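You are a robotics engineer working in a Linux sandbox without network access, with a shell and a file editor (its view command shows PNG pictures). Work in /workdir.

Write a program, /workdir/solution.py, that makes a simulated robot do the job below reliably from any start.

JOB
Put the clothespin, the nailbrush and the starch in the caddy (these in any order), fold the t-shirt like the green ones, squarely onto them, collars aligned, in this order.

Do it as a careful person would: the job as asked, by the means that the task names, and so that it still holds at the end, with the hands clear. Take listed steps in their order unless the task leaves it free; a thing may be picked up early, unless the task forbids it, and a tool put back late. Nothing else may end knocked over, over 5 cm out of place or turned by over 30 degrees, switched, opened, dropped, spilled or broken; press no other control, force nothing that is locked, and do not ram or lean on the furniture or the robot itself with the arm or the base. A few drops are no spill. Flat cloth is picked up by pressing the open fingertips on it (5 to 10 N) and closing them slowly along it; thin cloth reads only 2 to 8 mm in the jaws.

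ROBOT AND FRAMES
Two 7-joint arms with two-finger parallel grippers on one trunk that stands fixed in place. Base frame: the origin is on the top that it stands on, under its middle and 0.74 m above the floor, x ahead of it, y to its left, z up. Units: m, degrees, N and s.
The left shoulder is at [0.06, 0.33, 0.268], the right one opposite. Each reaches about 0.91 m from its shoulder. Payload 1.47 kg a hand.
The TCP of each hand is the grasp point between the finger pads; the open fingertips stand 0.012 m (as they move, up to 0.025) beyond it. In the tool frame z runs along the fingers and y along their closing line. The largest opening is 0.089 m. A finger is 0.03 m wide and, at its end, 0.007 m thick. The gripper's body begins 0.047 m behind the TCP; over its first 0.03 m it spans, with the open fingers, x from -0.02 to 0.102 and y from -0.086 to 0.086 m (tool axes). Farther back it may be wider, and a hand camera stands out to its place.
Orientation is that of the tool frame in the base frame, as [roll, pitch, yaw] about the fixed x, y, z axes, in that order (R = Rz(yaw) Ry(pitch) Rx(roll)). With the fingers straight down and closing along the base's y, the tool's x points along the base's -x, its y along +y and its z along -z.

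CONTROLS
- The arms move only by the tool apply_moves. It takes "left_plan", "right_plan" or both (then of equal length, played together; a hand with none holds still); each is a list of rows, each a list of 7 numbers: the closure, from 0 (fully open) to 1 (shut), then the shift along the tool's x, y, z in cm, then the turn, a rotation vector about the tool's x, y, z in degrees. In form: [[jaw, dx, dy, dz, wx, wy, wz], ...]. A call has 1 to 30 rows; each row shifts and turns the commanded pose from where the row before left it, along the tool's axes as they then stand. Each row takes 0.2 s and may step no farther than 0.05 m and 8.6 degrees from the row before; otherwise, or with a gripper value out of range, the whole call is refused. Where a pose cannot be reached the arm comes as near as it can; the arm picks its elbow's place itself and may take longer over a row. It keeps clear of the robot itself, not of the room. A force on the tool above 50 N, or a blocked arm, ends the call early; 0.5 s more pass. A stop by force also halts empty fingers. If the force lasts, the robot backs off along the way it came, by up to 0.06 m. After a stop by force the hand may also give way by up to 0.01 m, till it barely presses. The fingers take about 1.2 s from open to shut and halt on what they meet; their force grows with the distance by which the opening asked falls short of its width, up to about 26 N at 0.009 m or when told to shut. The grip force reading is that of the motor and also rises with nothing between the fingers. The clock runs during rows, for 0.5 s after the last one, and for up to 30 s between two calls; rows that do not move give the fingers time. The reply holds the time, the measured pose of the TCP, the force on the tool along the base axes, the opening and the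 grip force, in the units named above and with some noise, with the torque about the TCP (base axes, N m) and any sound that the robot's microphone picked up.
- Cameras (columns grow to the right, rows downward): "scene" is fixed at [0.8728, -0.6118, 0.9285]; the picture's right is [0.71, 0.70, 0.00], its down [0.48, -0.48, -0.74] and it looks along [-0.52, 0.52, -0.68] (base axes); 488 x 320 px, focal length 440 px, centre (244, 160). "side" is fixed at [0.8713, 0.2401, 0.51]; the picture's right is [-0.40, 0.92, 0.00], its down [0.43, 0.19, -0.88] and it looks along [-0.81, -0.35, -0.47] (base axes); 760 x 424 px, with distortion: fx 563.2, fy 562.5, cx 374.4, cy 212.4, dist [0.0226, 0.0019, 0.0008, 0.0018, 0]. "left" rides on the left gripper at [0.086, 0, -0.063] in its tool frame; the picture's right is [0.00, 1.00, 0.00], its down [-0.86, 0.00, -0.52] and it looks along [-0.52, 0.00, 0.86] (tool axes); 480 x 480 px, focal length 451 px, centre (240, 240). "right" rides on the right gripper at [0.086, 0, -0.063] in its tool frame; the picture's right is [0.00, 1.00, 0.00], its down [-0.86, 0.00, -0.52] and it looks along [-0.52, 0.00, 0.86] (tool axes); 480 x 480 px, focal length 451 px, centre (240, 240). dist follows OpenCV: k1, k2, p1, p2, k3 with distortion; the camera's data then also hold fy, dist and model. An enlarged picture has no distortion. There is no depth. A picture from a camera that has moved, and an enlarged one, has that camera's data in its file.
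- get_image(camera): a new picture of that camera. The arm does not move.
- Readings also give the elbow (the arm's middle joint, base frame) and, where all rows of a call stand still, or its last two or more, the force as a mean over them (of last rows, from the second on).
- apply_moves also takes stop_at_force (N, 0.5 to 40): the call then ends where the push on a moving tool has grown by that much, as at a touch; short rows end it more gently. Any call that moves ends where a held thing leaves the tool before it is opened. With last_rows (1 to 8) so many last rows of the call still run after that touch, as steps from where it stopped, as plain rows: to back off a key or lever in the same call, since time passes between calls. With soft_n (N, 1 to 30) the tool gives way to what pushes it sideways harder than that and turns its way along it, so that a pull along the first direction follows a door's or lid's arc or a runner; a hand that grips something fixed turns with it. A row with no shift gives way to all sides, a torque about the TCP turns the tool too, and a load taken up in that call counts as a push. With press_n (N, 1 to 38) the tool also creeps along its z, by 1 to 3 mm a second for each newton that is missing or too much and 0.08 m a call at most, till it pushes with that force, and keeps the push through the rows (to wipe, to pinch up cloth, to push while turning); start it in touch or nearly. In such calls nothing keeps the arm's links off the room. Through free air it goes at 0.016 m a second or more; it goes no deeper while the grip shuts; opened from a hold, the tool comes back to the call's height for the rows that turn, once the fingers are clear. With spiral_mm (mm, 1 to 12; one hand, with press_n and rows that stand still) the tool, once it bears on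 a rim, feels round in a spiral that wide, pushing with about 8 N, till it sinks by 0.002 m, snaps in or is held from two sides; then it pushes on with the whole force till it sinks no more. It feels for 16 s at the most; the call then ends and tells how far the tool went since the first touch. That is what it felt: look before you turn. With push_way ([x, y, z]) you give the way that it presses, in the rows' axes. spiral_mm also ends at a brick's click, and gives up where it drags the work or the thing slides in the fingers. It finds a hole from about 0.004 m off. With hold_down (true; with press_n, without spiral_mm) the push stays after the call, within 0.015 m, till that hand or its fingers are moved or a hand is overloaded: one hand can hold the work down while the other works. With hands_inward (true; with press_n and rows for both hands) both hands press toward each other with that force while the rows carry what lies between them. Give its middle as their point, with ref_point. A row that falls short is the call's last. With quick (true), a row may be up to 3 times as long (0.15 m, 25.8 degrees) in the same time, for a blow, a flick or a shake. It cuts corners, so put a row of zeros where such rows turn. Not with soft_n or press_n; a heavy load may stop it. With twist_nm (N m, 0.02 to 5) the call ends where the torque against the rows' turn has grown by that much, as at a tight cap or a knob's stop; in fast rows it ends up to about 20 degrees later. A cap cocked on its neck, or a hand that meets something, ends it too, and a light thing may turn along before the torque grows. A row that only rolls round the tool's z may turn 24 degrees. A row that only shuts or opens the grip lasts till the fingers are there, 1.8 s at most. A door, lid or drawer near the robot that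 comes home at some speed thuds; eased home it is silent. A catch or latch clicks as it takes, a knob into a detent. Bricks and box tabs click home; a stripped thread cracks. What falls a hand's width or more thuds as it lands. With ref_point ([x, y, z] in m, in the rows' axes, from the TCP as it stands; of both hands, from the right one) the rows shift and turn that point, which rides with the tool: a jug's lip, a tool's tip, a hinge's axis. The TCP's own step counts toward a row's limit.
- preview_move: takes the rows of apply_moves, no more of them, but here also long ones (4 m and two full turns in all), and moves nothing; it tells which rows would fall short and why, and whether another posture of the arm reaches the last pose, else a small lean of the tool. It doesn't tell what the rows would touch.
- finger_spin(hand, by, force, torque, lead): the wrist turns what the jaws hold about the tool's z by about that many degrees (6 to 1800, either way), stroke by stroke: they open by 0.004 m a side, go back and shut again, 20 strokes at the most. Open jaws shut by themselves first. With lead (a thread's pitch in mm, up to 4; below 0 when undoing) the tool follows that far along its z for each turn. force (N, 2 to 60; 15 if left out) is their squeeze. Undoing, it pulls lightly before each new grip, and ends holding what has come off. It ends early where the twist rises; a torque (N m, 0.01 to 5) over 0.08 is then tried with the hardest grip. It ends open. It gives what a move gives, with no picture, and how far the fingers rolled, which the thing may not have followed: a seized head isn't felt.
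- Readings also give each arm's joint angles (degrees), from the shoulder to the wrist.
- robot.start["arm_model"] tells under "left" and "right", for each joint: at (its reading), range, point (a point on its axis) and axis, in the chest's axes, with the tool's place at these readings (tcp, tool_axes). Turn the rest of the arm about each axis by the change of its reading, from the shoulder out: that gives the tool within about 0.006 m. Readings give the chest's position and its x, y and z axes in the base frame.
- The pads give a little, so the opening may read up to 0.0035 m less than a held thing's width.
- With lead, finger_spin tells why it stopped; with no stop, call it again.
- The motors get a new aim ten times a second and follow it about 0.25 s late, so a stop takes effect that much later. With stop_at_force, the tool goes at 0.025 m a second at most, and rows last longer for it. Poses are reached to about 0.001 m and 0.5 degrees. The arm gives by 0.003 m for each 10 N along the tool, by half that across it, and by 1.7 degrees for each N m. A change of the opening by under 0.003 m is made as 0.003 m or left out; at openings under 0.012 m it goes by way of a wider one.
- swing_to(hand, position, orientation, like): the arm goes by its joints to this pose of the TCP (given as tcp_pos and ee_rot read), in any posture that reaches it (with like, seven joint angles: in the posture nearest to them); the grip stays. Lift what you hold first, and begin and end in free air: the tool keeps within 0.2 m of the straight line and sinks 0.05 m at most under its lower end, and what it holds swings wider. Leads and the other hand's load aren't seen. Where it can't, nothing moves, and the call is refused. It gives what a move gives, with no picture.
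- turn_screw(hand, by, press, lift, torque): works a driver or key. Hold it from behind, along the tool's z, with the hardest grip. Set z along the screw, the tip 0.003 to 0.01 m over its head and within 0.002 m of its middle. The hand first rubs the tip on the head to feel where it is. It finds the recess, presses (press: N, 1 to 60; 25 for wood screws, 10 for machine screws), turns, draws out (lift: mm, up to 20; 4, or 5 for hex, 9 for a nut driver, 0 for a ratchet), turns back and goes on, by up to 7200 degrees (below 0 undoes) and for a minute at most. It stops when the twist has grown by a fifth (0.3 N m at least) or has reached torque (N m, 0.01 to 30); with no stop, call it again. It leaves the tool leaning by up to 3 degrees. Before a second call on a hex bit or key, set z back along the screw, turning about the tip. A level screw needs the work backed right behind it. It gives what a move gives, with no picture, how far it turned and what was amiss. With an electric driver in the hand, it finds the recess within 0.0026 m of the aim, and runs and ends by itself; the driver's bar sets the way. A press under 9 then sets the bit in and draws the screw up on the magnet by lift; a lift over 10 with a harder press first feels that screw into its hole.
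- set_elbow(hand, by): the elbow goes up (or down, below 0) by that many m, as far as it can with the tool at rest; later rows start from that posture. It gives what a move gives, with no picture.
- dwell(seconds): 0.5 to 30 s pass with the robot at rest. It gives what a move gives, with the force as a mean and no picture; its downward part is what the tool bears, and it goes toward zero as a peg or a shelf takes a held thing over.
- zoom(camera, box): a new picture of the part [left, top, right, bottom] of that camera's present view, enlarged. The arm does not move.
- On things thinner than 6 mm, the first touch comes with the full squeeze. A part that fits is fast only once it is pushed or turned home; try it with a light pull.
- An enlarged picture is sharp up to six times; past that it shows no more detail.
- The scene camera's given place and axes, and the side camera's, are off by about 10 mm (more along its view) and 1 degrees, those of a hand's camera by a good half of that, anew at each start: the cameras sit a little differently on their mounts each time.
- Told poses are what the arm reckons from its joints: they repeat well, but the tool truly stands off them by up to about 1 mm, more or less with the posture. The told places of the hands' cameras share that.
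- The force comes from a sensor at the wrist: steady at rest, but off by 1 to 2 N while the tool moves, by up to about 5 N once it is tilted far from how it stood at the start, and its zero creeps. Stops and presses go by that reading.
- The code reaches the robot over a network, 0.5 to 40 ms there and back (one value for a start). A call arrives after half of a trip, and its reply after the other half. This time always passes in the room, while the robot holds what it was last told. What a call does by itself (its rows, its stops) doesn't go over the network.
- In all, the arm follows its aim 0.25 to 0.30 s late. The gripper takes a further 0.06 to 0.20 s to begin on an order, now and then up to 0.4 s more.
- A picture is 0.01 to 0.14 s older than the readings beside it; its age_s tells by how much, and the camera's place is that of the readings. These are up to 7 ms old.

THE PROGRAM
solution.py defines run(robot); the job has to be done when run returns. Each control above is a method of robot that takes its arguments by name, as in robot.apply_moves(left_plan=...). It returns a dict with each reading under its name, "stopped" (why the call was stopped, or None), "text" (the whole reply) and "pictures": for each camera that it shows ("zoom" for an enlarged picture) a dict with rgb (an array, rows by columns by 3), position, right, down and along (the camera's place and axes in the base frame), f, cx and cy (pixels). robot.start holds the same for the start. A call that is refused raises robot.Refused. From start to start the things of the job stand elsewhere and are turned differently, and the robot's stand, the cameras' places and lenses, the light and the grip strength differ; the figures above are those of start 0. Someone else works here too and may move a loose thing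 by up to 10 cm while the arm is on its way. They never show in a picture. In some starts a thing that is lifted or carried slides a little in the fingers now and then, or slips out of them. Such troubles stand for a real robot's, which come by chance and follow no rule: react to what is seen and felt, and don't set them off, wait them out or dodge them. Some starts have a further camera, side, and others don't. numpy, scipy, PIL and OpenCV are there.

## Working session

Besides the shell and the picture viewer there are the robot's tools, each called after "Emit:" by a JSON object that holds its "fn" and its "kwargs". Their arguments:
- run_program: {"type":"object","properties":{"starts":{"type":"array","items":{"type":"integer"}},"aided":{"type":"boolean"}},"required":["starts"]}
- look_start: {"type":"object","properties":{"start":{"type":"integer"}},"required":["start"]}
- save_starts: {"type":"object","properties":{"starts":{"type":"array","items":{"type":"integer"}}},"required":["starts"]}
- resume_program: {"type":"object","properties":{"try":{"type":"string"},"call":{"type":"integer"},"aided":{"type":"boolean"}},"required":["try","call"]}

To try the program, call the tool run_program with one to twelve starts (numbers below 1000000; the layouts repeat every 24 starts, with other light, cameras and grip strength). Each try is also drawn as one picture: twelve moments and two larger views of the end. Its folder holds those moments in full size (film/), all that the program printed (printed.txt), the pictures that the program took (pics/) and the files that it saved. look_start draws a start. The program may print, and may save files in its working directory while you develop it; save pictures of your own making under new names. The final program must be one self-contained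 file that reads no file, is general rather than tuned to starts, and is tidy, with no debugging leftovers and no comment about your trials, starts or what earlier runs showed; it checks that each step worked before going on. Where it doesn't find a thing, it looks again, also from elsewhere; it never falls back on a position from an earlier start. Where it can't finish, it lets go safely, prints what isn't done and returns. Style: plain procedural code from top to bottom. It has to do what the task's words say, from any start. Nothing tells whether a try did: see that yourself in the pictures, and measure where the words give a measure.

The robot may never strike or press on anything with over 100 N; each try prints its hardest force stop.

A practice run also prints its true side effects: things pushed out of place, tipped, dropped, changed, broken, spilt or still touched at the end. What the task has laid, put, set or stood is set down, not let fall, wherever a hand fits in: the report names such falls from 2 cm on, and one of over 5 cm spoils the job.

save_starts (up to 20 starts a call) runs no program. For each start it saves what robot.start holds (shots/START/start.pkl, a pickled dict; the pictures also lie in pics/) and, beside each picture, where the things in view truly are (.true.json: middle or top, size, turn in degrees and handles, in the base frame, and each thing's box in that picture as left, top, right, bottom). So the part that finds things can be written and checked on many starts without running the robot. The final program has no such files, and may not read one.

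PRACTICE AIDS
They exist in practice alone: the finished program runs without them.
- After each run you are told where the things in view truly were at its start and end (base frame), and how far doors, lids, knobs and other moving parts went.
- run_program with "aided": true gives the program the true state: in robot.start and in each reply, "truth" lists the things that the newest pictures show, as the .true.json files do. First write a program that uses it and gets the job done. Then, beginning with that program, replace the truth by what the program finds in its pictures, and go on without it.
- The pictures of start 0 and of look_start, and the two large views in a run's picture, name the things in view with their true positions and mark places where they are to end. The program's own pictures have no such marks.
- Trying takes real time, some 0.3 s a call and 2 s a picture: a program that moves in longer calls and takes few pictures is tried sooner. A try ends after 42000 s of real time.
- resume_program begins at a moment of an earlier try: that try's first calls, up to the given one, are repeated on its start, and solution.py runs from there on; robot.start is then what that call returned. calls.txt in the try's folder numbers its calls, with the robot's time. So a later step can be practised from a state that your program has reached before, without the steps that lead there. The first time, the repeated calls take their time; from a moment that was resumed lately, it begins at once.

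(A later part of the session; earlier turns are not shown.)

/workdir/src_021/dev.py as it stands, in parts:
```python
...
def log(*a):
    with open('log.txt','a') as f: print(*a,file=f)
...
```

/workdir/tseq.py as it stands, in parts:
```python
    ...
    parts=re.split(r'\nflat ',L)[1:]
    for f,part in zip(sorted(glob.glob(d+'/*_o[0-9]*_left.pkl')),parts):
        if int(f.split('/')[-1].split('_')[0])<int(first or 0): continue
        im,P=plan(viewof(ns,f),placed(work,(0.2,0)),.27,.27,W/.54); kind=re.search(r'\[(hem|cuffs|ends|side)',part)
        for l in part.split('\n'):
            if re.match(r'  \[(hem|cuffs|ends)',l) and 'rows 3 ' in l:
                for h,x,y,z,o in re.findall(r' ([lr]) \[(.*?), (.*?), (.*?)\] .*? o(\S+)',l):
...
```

Emit:
{"fn": "run_program", "kwargs": {"starts": [823,830,818,831,834,829,837,833,838,822,826,820], "aided": false}}

```text
start 823: the program ran to its end; ended at 778 s after 453 calls; force stops 0; side effects: none; picture: runs/021_start823/film.png
truly, at the start (base frame, m): clothespin middle [0.487, -0.154, 0.008], turned 93.0 degrees; line caddy top [0.235, -0.135, 0.004], turned 90.0 degrees; nailbrush middle [0.415, -0.208, 0.012], turned -69.0 degrees; starch middle [0.428, -0.038, 0.013], turned -42.0 degrees; yellow t-shirt middle [0.306, 0.255, 0.024], its own corners (two of the hem, then the upper outer ends) [[0.311, 0.225, 0.001], [0.325, 0.246, 0.001], [0.287, 0.306, 0.001], [0.386, 0.233, 0.007]], the middle of its top edge [0.246, 0.26, 0.01], 23% lying open; caddy middle [0.235, -0.135, 0.021], turned 90.0 degrees
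truly, at the end (base frame, m): clothespin middle [0.211, -0.105, 0.012], turned -1.0 degrees; line caddy top [0.236, -0.134, 0.004], turned 89.0 degrees; nailbrush middle [0.206, -0.158, 0.016], turned -1.0 degrees; starch middle [0.284, -0.135, 0.017], turned -90.0 degrees; yellow t-shirt middle [0.385, 0.492, 0.055], its own corners (two of the hem, then the upper outer ends) [[0.305, 0.474, 0.047], [0.321, 0.53, 0.053], [0.336, 0.46, 0.062], [0.367, 0.535, 0.055]], the middle of its top edge [0.261, 0.52, 0.043], 28% lying open; folded green t-shirt middle [0.371, 0.496, 0.031], turned 82.0 degrees; folded green t-shirt middle [0.373, 0.507, 0.01], turned 80.0 degrees; caddy middle [0.236, -0.134, 0.021], turned 89.0 degrees

start 830: the program ran to its end; ended at 498 s after 303 calls; force stops 0; side effects: none; picture: runs/021_start830/film.png
truly, at the start (base frame, m): clothespin middle [0.392, -0.18, 0.008], turned -85.0 degrees; line caddy top [0.235, -0.135, 0.004], turned 90.0 degrees; nailbrush middle [0.436, -0.021, 0.012], turned -72.0 degrees; starch middle [0.379, -0.288, 0.013], turned 110.0 degrees; yellow t-shirt middle [0.261, 0.244, 0.024], its own corners (two of the hem, then the upper outer ends) [[0.256, 0.214, 0.001], [0.276, 0.23, 0.001], [0.258, 0.299, 0.001], [0.329, 0.199, 0.007]], the middle of its top edge [0.205, 0.267, 0.01], 23% lying open; caddy middle [0.235, -0.135, 0.021], turned 90.0 degrees
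truly, at the end (base frame, m): clothespin middle [0.208, -0.105, 0.012], turned -179.0 degrees; line caddy top [0.235, -0.133, 0.004], turned 90.0 degrees; nailbrush middle [0.209, -0.159, 0.016], turned -179.0 degrees; starch middle [0.285, -0.132, 0.017], turned 90.0 degrees; yellow t-shirt middle [0.214, 0.564, 0.058], its own corners (two of the hem, then the upper outer ends) [[0.142, 0.521, 0.057], [0.148, 0.612, 0.048], [0.183, 0.563, 0.067], [0.205, 0.608, 0.058]], the middle of its top edge [0.096, 0.596, 0.044], 28% lying open; folded green t-shirt middle [0.205, 0.567, 0.031], turned 78.0 degrees; folded green t-shirt middle [0.202, 0.574, 0.01], turned 75.0 degrees; caddy middle [0.235, -0.133, 0.021], turned 90.0 degrees

start 818: the program ran to its end; ended at 1053 s after 577 calls; force stops 0; side effects: none; picture: runs/021_start818/film.png
truly, at the start (base frame, m): clothespin middle [0.465, -0.27, 0.008], turned 5.0 degrees; line caddy top [0.235, -0.135, 0.004], turned 90.0 degrees; nailbrush middle [0.478, -0.022, 0.012], turned 92.0 degrees; starch middle [0.392, -0.142, 0.013], turned 116.0 degrees; yellow t-shirt middle [0.313, 0.217, 0.024], its own corners (two of the hem, then the upper outer ends) [[0.332, 0.193, 0.001], [0.334, 0.218, 0.001], [0.273, 0.253, 0.001], [0.394, 0.234, 0.007]], the middle of its top edge [0.258, 0.193, 0.01], 24% lying open; caddy middle [0.235, -0.135, 0.021], turned 90.0 degrees
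truly, at the end (base frame, m): clothespin middle [0.215, -0.108, 0.012], turned -2.0 degrees; line caddy top [0.234, -0.137, 0.004], turned 90.0 degrees; nailbrush middle [0.206, -0.16, 0.016], turned -2.0 degrees; starch middle [0.283, -0.137, 0.017], turned 90.0 degrees; yellow t-shirt middle [0.35, 0.118, 0.013], its own corners (two of the hem, then the upper outer ends) [[0.193, -0.04, 0.015], [0.495, -0.044, 0.013], [0.508, 0.189, 0.012], [0.185, 0.166, 0.001]], the middle of its top edge [0.367, 0.166, 0.002], 56% lying open; folded green t-shirt middle [0.206, 0.625, 0.031], turned 72.0 degrees; folded green t-shirt middle [0.21, 0.631, 0.01], turned 70.0 degrees; caddy middle [0.234, -0.137, 0.021], turned 90.0 degrees
Not done: the t-shirt does not lie neatly on the pile in its place, since the t-shirt does not come to lie flat.

start 831: the program ran to its end; ended at 539 s after 319 calls; force stops 0; side effects: none; picture: runs/021_start831/film.png
truly, at the start (base frame, m): clothespin middle [0.442, -0.28, 0.008], turned -170.0 degrees; line caddy top [0.348, -0.127, 0.004], turned -47.0 degrees; nailbrush middle [0.528, -0.104, 0.012], turned 101.0 degrees; starch middle [0.54, -0.282, 0.013], turned -92.0 degrees; yellow t-shirt middle [0.301, 0.176, 0.024], its own corners (two of the hem, then the upper outer ends) [[0.31, 0.147, 0.001], [0.321, 0.17, 0.001], [0.275, 0.224, 0.001], [0.383, 0.165, 0.007]], the middle of its top edge [0.241, 0.173, 0.01], 23% lying open; caddy middle [0.348, -0.127, 0.021], turned -47.0 degrees
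truly, at the end (base frame, m): clothespin middle [0.313, -0.122, 0.012], turned -138.0 degrees; line caddy top [0.347, -0.128, 0.004], turned -47.0 degrees; nailbrush middle [0.348, -0.164, 0.016], turned 43.0 degrees; starch middle [0.384, -0.097, 0.017], turned -47.0 degrees; yellow t-shirt middle [0.428, 0.515, 0.058], its own corners (two of the hem, then the upper outer ends) [[0.361, 0.463, 0.05], [0.365, 0.546, 0.047], [0.352, 0.502, 0.066], [0.37, 0.464, 0.057]], the middle of its top edge [0.313, 0.492, 0.046], 27% lying open; folded green t-shirt middle [0.417, 0.522, 0.031], turned 94.0 degrees; folded green t-shirt middle [0.415, 0.523, 0.01], turned 92.0 degrees; caddy middle [0.347, -0.128, 0.021], turned -47.0 degrees

start 834: the program ran to its end; ended at 436 s after 266 calls; force stops 0; side effects: none; picture: runs/021_start834/film.png
truly, at the start (base frame, m): clothespin middle [0.357, -0.03, 0.008], turned -8.0 degrees; line caddy top [0.268, -0.185, 0.004], turned -162.0 degrees; nailbrush middle [0.429, -0.243, 0.012], turned 13.0 degrees; starch middle [0.467, 0.08, 0.013], turned -60.0 degrees; yellow t-shirt middle [0.331, 0.271, 0.024], its own corners (two of the hem, then the upper outer ends) [[0.349, 0.246, 0.001], [0.352, 0.271, 0.001], [0.292, 0.308, 0.001], [0.413, 0.286, 0.007]], the middle of its top edge [0.275, 0.248, 0.01], 23% lying open; caddy middle [0.268, -0.185, 0.021], turned -162.0 degrees
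truly, at the end (base frame, m): clothespin middle [0.246, -0.214, 0.012], turned 108.0 degrees; line caddy top [0.268, -0.185, 0.004], turned -161.0 degrees; nailbrush middle [0.299, -0.2, 0.016], turned 109.0 degrees; starch middle [0.252, -0.139, 0.017], turned 18.0 degrees; yellow t-shirt middle [0.294, 0.472, 0.057], its own corners (two of the hem, then the upper outer ends) [[0.214, 0.465, 0.044], [0.241, 0.523, 0.049], [0.248, 0.464, 0.064], [0.257, 0.526, 0.061]], the middle of its top edge [0.178, 0.507, 0.043], 28% lying open; folded green t-shirt middle [0.286, 0.473, 0.031], turned 72.0 degrees; folded green t-shirt middle [0.282, 0.48, 0.01], turned 71.0 degrees; caddy middle [0.268, -0.185, 0.021], turned -161.0 degrees

start 829: the program ran to its end; ended at 429 s after 260 calls; force stops 0; side effects: none; picture: runs/021_start829/film.png
truly, at the start (base frame, m): clothespin middle [0.432, -0.167, 0.008], turned 69.0 degrees; line caddy top [0.235, -0.135, 0.004], turned 90.0 degrees; nailbrush middle [0.368, -0.114, 0.012], turned 81.0 degrees; starch middle [0.485, 0.067, 0.013], turned 160.0 degrees; yellow t-shirt middle [0.247, 0.237, 0.024], its own corners (two of the hem, then the upper outer ends) [[0.244, 0.207, 0.001], [0.263, 0.224, 0.001], [0.242, 0.291, 0.001], [0.318, 0.195, 0.007]], the middle of its top edge [0.19, 0.257, 0.01], 23% lying open; caddy middle [0.235, -0.135, 0.021], turned 90.0 degrees
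truly, at the end (base frame, m): clothespin middle [0.215, -0.102, 0.012], turned 2.0 degrees; line caddy top [0.236, -0.131, 0.004], turned 90.0 degrees; nailbrush middle [0.212, -0.156, 0.016], turned 1.0 degrees; starch middle [0.284, -0.13, 0.017], turned 91.0 degrees; yellow t-shirt middle [0.31, 0.593, 0.056], its own corners (two of the hem, then the upper outer ends) [[0.265, 0.533, 0.044], [0.23, 0.627, 0.048], [0.242, 0.541, 0.057], [0.249, 0.599, 0.045]], the middle of its top edge [0.194, 0.537, 0.04], 29% lying open; folded green t-shirt middle [0.299, 0.601, 0.031], turned 102.0 degrees; folded green t-shirt middle [0.297, 0.599, 0.01], turned 101.0 degrees; caddy middle [0.236, -0.131, 0.021], turned 90.0 degrees

start 837: the program ran to its end; ended at 364 s after 235 calls; force stops 0; side effects: none; picture: runs/021_start837/film.png
truly, at the start (base frame, m): clothespin middle [0.387, -0.293, 0.008], turned -160.0 degrees; line caddy top [0.361, -0.127, 0.004], turned -12.0 degrees; nailbrush middle [0.526, -0.088, 0.012], turned -139.0 degrees; starch middle [0.497, -0.277, 0.013], turned 78.0 degrees; yellow t-shirt middle [0.347, 0.133, 0.024], its own corners (two of the hem, then the upper outer ends) [[0.356, 0.104, 0.001], [0.367, 0.127, 0.001], [0.321, 0.181, 0.001], [0.429, 0.123, 0.007]], the middle of its top edge [0.287, 0.129, 0.01], 24% lying open; caddy middle [0.361, -0.127, 0.021], turned -12.0 degrees; folded green t-shirt middle [0.336, 0.432, 0.031], turned 107.0 degrees
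truly, at the end (base frame, m): clothespin middle [0.32, -0.139, 0.012], turned -102.0 degrees; line caddy top [0.361, -0.125, 0.004], turned -12.0 degrees; nailbrush middle [0.379, -0.155, 0.016], turned -102.0 degrees; starch middle [0.368, -0.079, 0.017], turned 168.0 degrees; yellow t-shirt middle [0.363, 0.427, 0.055], its own corners (two of the hem, then the upper outer ends) [[0.323, 0.354, 0.043], [0.283, 0.455, 0.044], [0.292, 0.404, 0.054], [0.292, 0.404, 0.048]], the middle of its top edge [0.243, 0.382, 0.045], 30% lying open; folded green t-shirt middle [0.352, 0.429, 0.031], turned 104.0 degrees; folded green t-shirt middle [0.35, 0.427, 0.01], turned 102.0 degrees; caddy middle [0.361, -0.125, 0.021], turned -12.0 degrees

start 833: the program ran to its end; ended at 433 s after 272 calls; force stops 0; side effects: none; picture: runs/021_start833/film.png
truly, at the start (base frame, m): clothespin middle [0.479, -0.255, 0.008], turned 22.0 degrees; line caddy top [0.294, -0.116, 0.004], turned -150.0 degrees; nailbrush middle [0.424, -0.15, 0.012], turned 96.0 degrees; starch middle [0.485, -0.034, 0.013], turned -36.0 degrees; yellow t-shirt middle [0.306, 0.257, 0.024], its own corners (two of the hem, then the upper outer ends) [[0.307, 0.226, 0.001], [0.323, 0.245, 0.001], [0.293, 0.31, 0.001], [0.381, 0.224, 0.007]], the middle of its top edge [0.246, 0.269, 0.01], 24% lying open; caddy middle [0.294, -0.116, 0.021], turned -150.0 degrees
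truly, at the end (base frame, m): clothespin middle [0.273, -0.147, 0.012], turned 119.0 degrees; line caddy top [0.292, -0.115, 0.004], turned -150.0 degrees; nailbrush middle [0.326, -0.124, 0.016], turned 120.0 degrees; starch middle [0.268, -0.072, 0.017], turned 30.0 degrees; yellow t-shirt middle [0.249, 0.518, 0.058], its own corners (two of the hem, then the upper outer ends) [[0.157, 0.487, 0.045], [0.206, 0.583, 0.046], [0.175, 0.524, 0.051], [0.23, 0.563, 0.066]], the middle of its top edge [0.136, 0.567, 0.043], 29% lying open; folded green t-shirt middle [0.236, 0.524, 0.031], turned 68.0 degrees; folded green t-shirt middle [0.233, 0.525, 0.01], turned 65.0 degrees; caddy middle [0.292, -0.115, 0.021], turned -150.0 degrees

start 838: the program ran to its end; ended at 373 s after 237 calls; force stops 0; side effects: none; picture: runs/021_start838/film.png
truly, at the start (base frame, m): clothespin middle [0.464, -0.041, 0.008], turned 76.0 degrees; line caddy top [0.235, -0.185, 0.004], turned 90.0 degrees; nailbrush middle [0.393, -0.077, 0.012], turned 104.0 degrees; starch middle [0.357, -0.236, 0.013], turned 89.0 degrees; yellow t-shirt middle [0.263, 0.177, 0.024], its own corners (two of the hem, then the upper outer ends) [[0.276, 0.15, 0.001], [0.283, 0.173, 0.001], [0.231, 0.222, 0.001], [0.345, 0.176, 0.007]], the middle of its top edge [0.203, 0.167, 0.01], 23% lying open; caddy middle [0.235, -0.185, 0.021], turned 90.0 degrees
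truly, at the end (base frame, m): clothespin middle [0.214, -0.157, 0.012], turned 0.0 degrees; line caddy top [0.235, -0.185, 0.004], turned 90.0 degrees; nailbrush middle [0.209, -0.212, 0.016], turned 0.0 degrees; starch middle [0.286, -0.185, 0.017], turned 90.0 degrees; yellow t-shirt middle [0.281, 0.514, 0.057], its own corners (two of the hem, then the upper outer ends) [[0.231, 0.442, 0.052], [0.208, 0.515, 0.049], [0.227, 0.462, 0.06], [0.245, 0.526, 0.058]], the middle of its top edge [0.167, 0.461, 0.043], 29% lying open; folded green t-shirt middle [0.266, 0.508, 0.031], turned 112.0 degrees; folded green t-shirt middle [0.265, 0.513, 0.01], turned 110.0 degrees; caddy middle [0.235, -0.185, 0.021], turned 90.0 degrees

start 822: the program ran to its end; ended at 439 s after 261 calls; force stops 0; side effects: none; picture: runs/021_start822/film.png
truly, at the start (base frame, m): clothespin middle [0.387, -0.182, 0.008], turned 94.0 degrees; line caddy top [0.235, -0.135, 0.004], turned 90.0 degrees; nailbrush middle [0.391, -0.005, 0.012], turned -176.0 degrees; starch middle [0.449, -0.142, 0.013], turned 99.0 degrees; yellow t-shirt middle [0.341, 0.252, 0.024], its own corners (two of the hem, then the upper outer ends) [[0.353, 0.224, 0.001], [0.362, 0.248, 0.001], [0.311, 0.297, 0.001], [0.424, 0.249, 0.007]], the middle of its top edge [0.281, 0.243, 0.01], 23% lying open; caddy middle [0.235, -0.135, 0.021], turned 90.0 degrees
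truly, at the end (base frame, m): clothespin middle [0.213, -0.105, 0.012], turned 1.0 degrees; line caddy top [0.236, -0.132, 0.004], turned 90.0 degrees; nailbrush middle [0.212, -0.159, 0.016], turned -180.0 degrees; starch middle [0.284, -0.132, 0.017], turned 89.0 degrees; yellow t-shirt middle [0.247, 0.607, 0.054], its own corners (two of the hem, then the upper outer ends) [[0.168, 0.577, 0.045], [0.17, 0.633, 0.05], [0.175, 0.571, 0.061], [0.193, 0.644, 0.052]], the middle of its top edge [0.126, 0.603, 0.043], 29% lying open; folded green t-shirt middle [0.238, 0.607, 0.031], turned 90.0 degrees; folded green t-shirt middle [0.233, 0.612, 0.01], turned 89.0 degrees; caddy middle [0.236, -0.132, 0.021], turned 90.0 degrees

start 826: the program ran to its end; ended at 385 s after 240 calls; force stops 0; side effects: none; picture: runs/021_start826/film.png
truly, at the start (base frame, m): clothespin middle [0.463, -0.081, 0.008], turned -114.0 degrees; line caddy top [0.235, -0.135, 0.004], turned 90.0 degrees; nailbrush middle [0.389, 0.045, 0.012], turned 85.0 degrees; starch middle [0.383, -0.246, 0.013], turned -49.0 degrees; yellow t-shirt middle [0.303, 0.274, 0.024], its own corners (two of the hem, then the upper outer ends) [[0.318, 0.247, 0.001], [0.324, 0.271, 0.001], [0.268, 0.315, 0.001], [0.386, 0.279, 0.007]], the middle of its top edge [0.245, 0.258, 0.01], 23% lying open; caddy middle [0.235, -0.135, 0.021], turned 90.0 degrees; folded green t-shirt middle [0.336, 0.555, 0.031], turned 106.0 degrees
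truly, at the end (base frame, m): clothespin middle [0.21, -0.106, 0.012], turned -179.0 degrees; line caddy top [0.236, -0.132, 0.004], turned 90.0 degrees; nailbrush middle [0.206, -0.159, 0.016], turned 0.0 degrees; starch middle [0.284, -0.133, 0.017], turned -90.0 degrees; yellow t-shirt middle [0.347, 0.552, 0.054], its own corners (two of the hem, then the upper outer ends) [[0.28, 0.505, 0.045], [0.268, 0.586, 0.05], [0.281, 0.502, 0.055], [0.291, 0.571, 0.054]], the middle of its top edge [0.229, 0.521, 0.043], 30% lying open; folded green t-shirt middle [0.34, 0.549, 0.031], turned 103.0 degrees; folded green t-shirt middle [0.338, 0.547, 0.01], turned 101.0 degrees; caddy middle [0.236, -0.132, 0.021], turned 90.0 degrees

start 820: the program ran to its end; ended at 507 s after 302 calls; force stops 0; side effects: line pile was pushed out of place; picture: runs/021_start820/film.png
truly, at the start (base frame, m): clothespin middle [0.4, -0.13, 0.008], turned -121.0 degrees; line caddy top [0.235, -0.135, 0.004], turned 90.0 degrees; nailbrush middle [0.441, -0.25, 0.012], turned -106.0 degrees; starch middle [0.39, -0.031, 0.013], turned -115.0 degrees; yellow t-shirt middle [0.259, 0.208, 0.024], its own corners (two of the hem, then the upper outer ends) [[0.276, 0.183, 0.001], [0.279, 0.208, 0.001], [0.22, 0.246, 0.001], [0.34, 0.221, 0.007]], the middle of its top edge [0.202, 0.186, 0.01], 24% lying open; caddy middle [0.235, -0.135, 0.021], turned 90.0 degrees
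truly, at the end (base frame, m): clothespin middle [0.211, -0.102, 0.012], turned 178.0 degrees; line caddy top [0.235, -0.133, 0.004], turned 90.0 degrees; nailbrush middle [0.206, -0.156, 0.016], turned 178.0 degrees; starch middle [0.284, -0.133, 0.017], turned -90.0 degrees; yellow t-shirt middle [0.132, 0.521, 0.056], its own corners (two of the hem, then the upper outer ends) [[0.06, 0.497, 0.043], [0.09, 0.605, 0.056], [0.047, 0.54, 0.049], [0.084, 0.561, 0.048]], the middle of its top edge [0.009, 0.513, 0.033], 31% lying open; folded green t-shirt middle [0.131, 0.515, 0.031], turned 83.0 degrees; folded green t-shirt middle [0.126, 0.526, 0.01], turned 80.0 degrees; caddy middle [0.235, -0.133, 0.021], turned 90.0 degrees
Not done: the t-shirt does not lie neatly on the pile in its place, since the pile does not slide to its place.
```

```bash
cd /workdir; cat > tseqs.py <<'E'
#!/usr/bin/env python3
import re,glob,sys
for d in sorted(glob.glob('runs/'+sys.argv[1])):
    L=open(d+'/log.txt').read(); seq=[]
    for l in L.split('\n'):
        m=re.match(r'  \[([a-z]+?)(\d*)\]',l)
        if m and m.group(1) not in('o','survey','items') and (not seq or seq[-1].rstrip('!')!=m.group(1)+m.group(2)): seq.append(m.group(1)+m.group(2))
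        if 'NOTDONE' in l and seq: seq[-1]=seq[-1].rstrip('!')+'!'
    print(d[5:],int(d.split('start')[1])%24,' '.join(re.sub(r'\d','',s) for s in seq),'| real',sum(map(int,re.findall(r' real (\d+)',L))))
    for l in L.split('\n'):
        if l.startswith(('result','fault','NOTDONE','bundle')): print('      ',l[:200])
E
chmod +x tseqs.py; ./tseqs.py '021_*'; cat tres.py
```

```text
021_start818 2 room ends hem crosswise hem crosswise leftfar hem crosswise leftfar hem crosswise leftfar hem crosswise leftfar hem crosswise leftfar hem crosswise leftfar hem crosswise leftfar hem crosswise! undo! back | real 10034
       NOTDONE the t-shirt does not come to lie flat
       NOTDONE the t-shirt does not come to lie flat
       NOTDONE the t-shirt does not come to lie flat
021_start820 4 room ends hem side side cross dock lay home! back | real 3952
       bundle 0.222 0.179 0.927
       result [[-0.005, 0.009], [0.015, 0.007]] fill 0.854 sun [0.096 0.007] out [0.011, 0.002]
       fault None
       NOTDONE the pile does not slide to its place
021_start822 6 room ends hem side side cross dock lay home back | real 3717
       bundle 0.22 0.182 0.929
       result [[-0.001, 0.0], [0.009, 0.007]] fill 0.862 sun [0.09  0.005] out [0.01, 0.007]
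       fault None
       result [[0.004, 0.005], [0.004, 0.003]] fill 0.865 sun [0.086 0.003] out [0.008, 0.007]
021_start823 7 room ends hem hem sleeves hem crosswise leftfar farright crosswise! ends farright leftfar hem side side cross dock lay home back | real 7524
       NOTDONE a move ended early (out of reach)
       bundle 0.225 0.188 0.904
       result [[0.002, -0.003], [0.009, -0.004]] fill 0.895 sun [ 0.088 -0.002] out [0.003, 0.009]
       fault None
       result [[0.005, -0.004], [0.005, -0.005]] fill 0.911 sun [ 0.086 -0.005] out [0.005, 0.003]
021_start826 10 room ends hem side side cross dock lay home back | real 3656
       bundle 0.218 0.178 0.934
       result [[-0.002, 0.009], [0.013, 0.004]] fill 0.857 sun [0.092 0.003] out [0.009, 0.006]
       fault None
       result [[0.006, 0.007], [0.006, 0.006]] fill 0.868 sun [0.088 0.009] out [0.005, 0.008]
021_start829 13 room ends farright hem side side cross dock lay home back | real 4180
       bundle 0.221 0.162 0.939
       result [[-0.0, -0.001], [0.016, 0.016]] fill 0.79 sun [0.092 0.015] out [0.016, 0.008]
       fault None
       result [[0.008, 0.004], [0.008, 0.003]] fill 0.822 sun [0.09  0.019] out [0.003, 0.017]
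021_start830 14 room ends hem crosswise! side side cross dock lay home back | real 3933
       NOTDONE a move ended early (stopped in row 1 (left hand): the arm was blocked (arm near the robot's body); the commanded pose is now the measured one)
       bundle 0.212 0.182 0.923
       result [[-0.003, -0.002], [0.006, 0.006]] fill 0.873 sun [0.089 0.005] out [0.009, 0.004]
       fault None
       result [[0.002, 0.003], [0.002, 0.002]] fill 0.875 sun [ 0.085 -0.   ] out [0.009, 0.004]
021_start831 15 room ends hem crosswise hem crosswise hem side side cross dock lay home back | real 4495
       bundle 0.221 0.165 0.951
       result [[0.002, -0.01], [0.007, 0.004]] fill 0.864 sun [0.089 0.013] out [0.009, 0.003]
       fault None
       result [[0.003, -0.008], [0.002, -0.002]] fill 0.896 sun [0.089 0.015] out [0.003, 0.004]
021_start833 17 room ends hem side side cross dock lay home back | real 3567
       bundle 0.219 0.188 0.926
       result [[0.004, 0.005], [0.006, 0.008]] fill 0.856 sun [0.085 0.005] out [0.007, 0.009]
       fault None
       result [[0.003, 0.007], [0.004, 0.007]] fill 0.867 sun [0.085 0.007] out [0.004, 0.012]
021_start834 18 room ends hem side side cross dock lay home back | real 3596
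       bundle 0.222 0.178 0.933
       result [[-0.002, -0.004], [0.007, 0.003]] fill 0.892 sun [0.092 0.005] out [0.008, 0.003]
       fault None
       result [[0.003, -0.0], [0.003, -0.001]] fill 0.897 sun [0.089 0.004] out [0.006, 0.004]
021_start837 21 room ends hem side side cross dock lay home back | real 3341
       bundle 0.223 0.184 0.93
       result [[0.002, 0.006], [0.012, 0.017]] fill 0.837 sun [0.083 0.017] out [0.008, 0.009]
       fault None
       result [[0.007, 0.01], [0.007, 0.01]] fill 0.842 sun [0.078 0.015] out [0.005, 0.01]
021_start838 22 room ends hem side side cross dock lay home back | real 3259
       bundle 0.219 0.181 0.948
       result [[0.005, -0.0], [0.011, 0.004]] fill 0.871 sun [0.084 0.002] out [0.007, 0.004]
       fault None
       result [[0.006, 0.003], [0.006, 0.003]] fill 0.875 sun [0.082 0.007] out [0.003, 0.01]
#!/usr/bin/env python3
# tres.py run 'glob' : the shirt on the pile in the true pile frame (collar down), with true box
import sys
from off import *
from mont import mont
ns=prog('a_head.py','b_move.py','c_see.py','e_shapes.py'); globals().update(ns)
ims=[];N=[]; S=1100
for f in [f for p in sys.argv[2:] for f in sorted(glob.glob('runs/'+p+'.pkl'))]:
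    d=f.rsplit('/',1)[0]
    for g in sorted(glob.glob(d+'/0[1-4]_*left.pkl')): viewof(ns,g)
    v=viewof(ns,f); G=None
    for g in sorted(glob.glob(d+'/*.pkl')):
        if g>f and G and not g.endswith(('resscene.pkl','resside.pkl')): break
        t=[t for t in pickle.load(open(g,'rb')).get('truth') or [] if 'green' in t['name']]
        if t: G=max(t,key=lambda t:t['centre'][2])
    fr=np.array([*G['centre'][:2],G['yaw']+90]); t=v['truth']['yellow t-shirt']
    X,Y=np.arange(-.15,.15,1/S),np.arange(-.14,.14,1/S)
    P=placed(fr,np.dstack(np.meshgrid(X,Y,indexing='ij')).reshape(-1,2)); c,ax=camera(v); r=(np.c_[P,np.full(len(P),.058)]-c)@ax; px=np.float32(r[:,:2]/r[:,2:]*v['f']+239.5).reshape(len(X),len(Y),2)
    im=cv2.remap(v['rgb'],px,None,cv2.INTER_CUBIC)[...,::-1].copy(); q=lambda p:(int((p[1]+.14)*S),int((p[0]+.15)*S))
    cv2.rectangle(im,q((-.1145,-.0945)),q((.1145,.0945)),(255,255,255),1); cv2.line(im,q((.05,0)),q((.14,0)),(255,255,255),1)
    C=in_frame(fr,np.array(t['corners'])[:,:2]); O=in_frame(fr,np.array(t['own_corners'])[:,:2]); K=in_frame(fr,np.array([t['neck'][:2]]))[0]
    for p in C: cv2.circle(im,q(p),3,(255,0,0),-1)
    for p in O: cv2.circle(im,q(p),3,(255,0,255),-1)
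    cv2.circle(im,q(K),3,(0,0,0),-1)
    o=in_frame(fr,shirt_outline(v,.058))
    print(f.split('start')[1][:-9].ljust(14),'seen',(np.r_[o.min(0),o.max(0)]*1000).round().astype(int),'corners',(C*1000).round().astype(int).tolist(),'neck',(K*1000).round(),'top',t['top_z'],'mid',(in_frame(fr,np.array([t['centre'][:2]]))[0]*1000).round())
    ims.append(im); N.append(f.split('start')[1][:-9])
mont(ims,'view/a.png',int(sys.argv[1]),None,N)
```

```bash
cd /workdir; sed -i 's/(hem|cuffs|ends|side)/(hem|cuffs|ends|side|crosswise|farright|leftfar|sleeves)/; s/(hem|cuffs|ends)/(hem|ends|crosswise|farright|leftfar|sleeves)/' tseq.py; sed -i "s|sorted(glob.glob(d+'/\*_o\[0-9\]\*_left.pkl'))|sorted(glob.glob(d+'/*_o[0-9]*_left.pkl'),key=lambda f:int(f.split('/')[-1].split('_')[0]))|" tseq.py; ./tseq.py 6 300 021_start818 ; python3 - <<'E'
import cv2
i=cv2.imread('/workdir/view/a.png'); cv2.imwrite('/workdir/view/a.png',i[:600])
E
./tseq.py 6 300 021_start823 021_start831 >/dev/null; cp view/a.png view/b.png; ./tseq.py 6 300 021_start818; python3 - <<'E'
import cv2
i=cv2.imread('/workdir/view/a.png'); cv2.imwrite('/workdir/view/a.png',i[:600])
E
```

```text
(no output)
```

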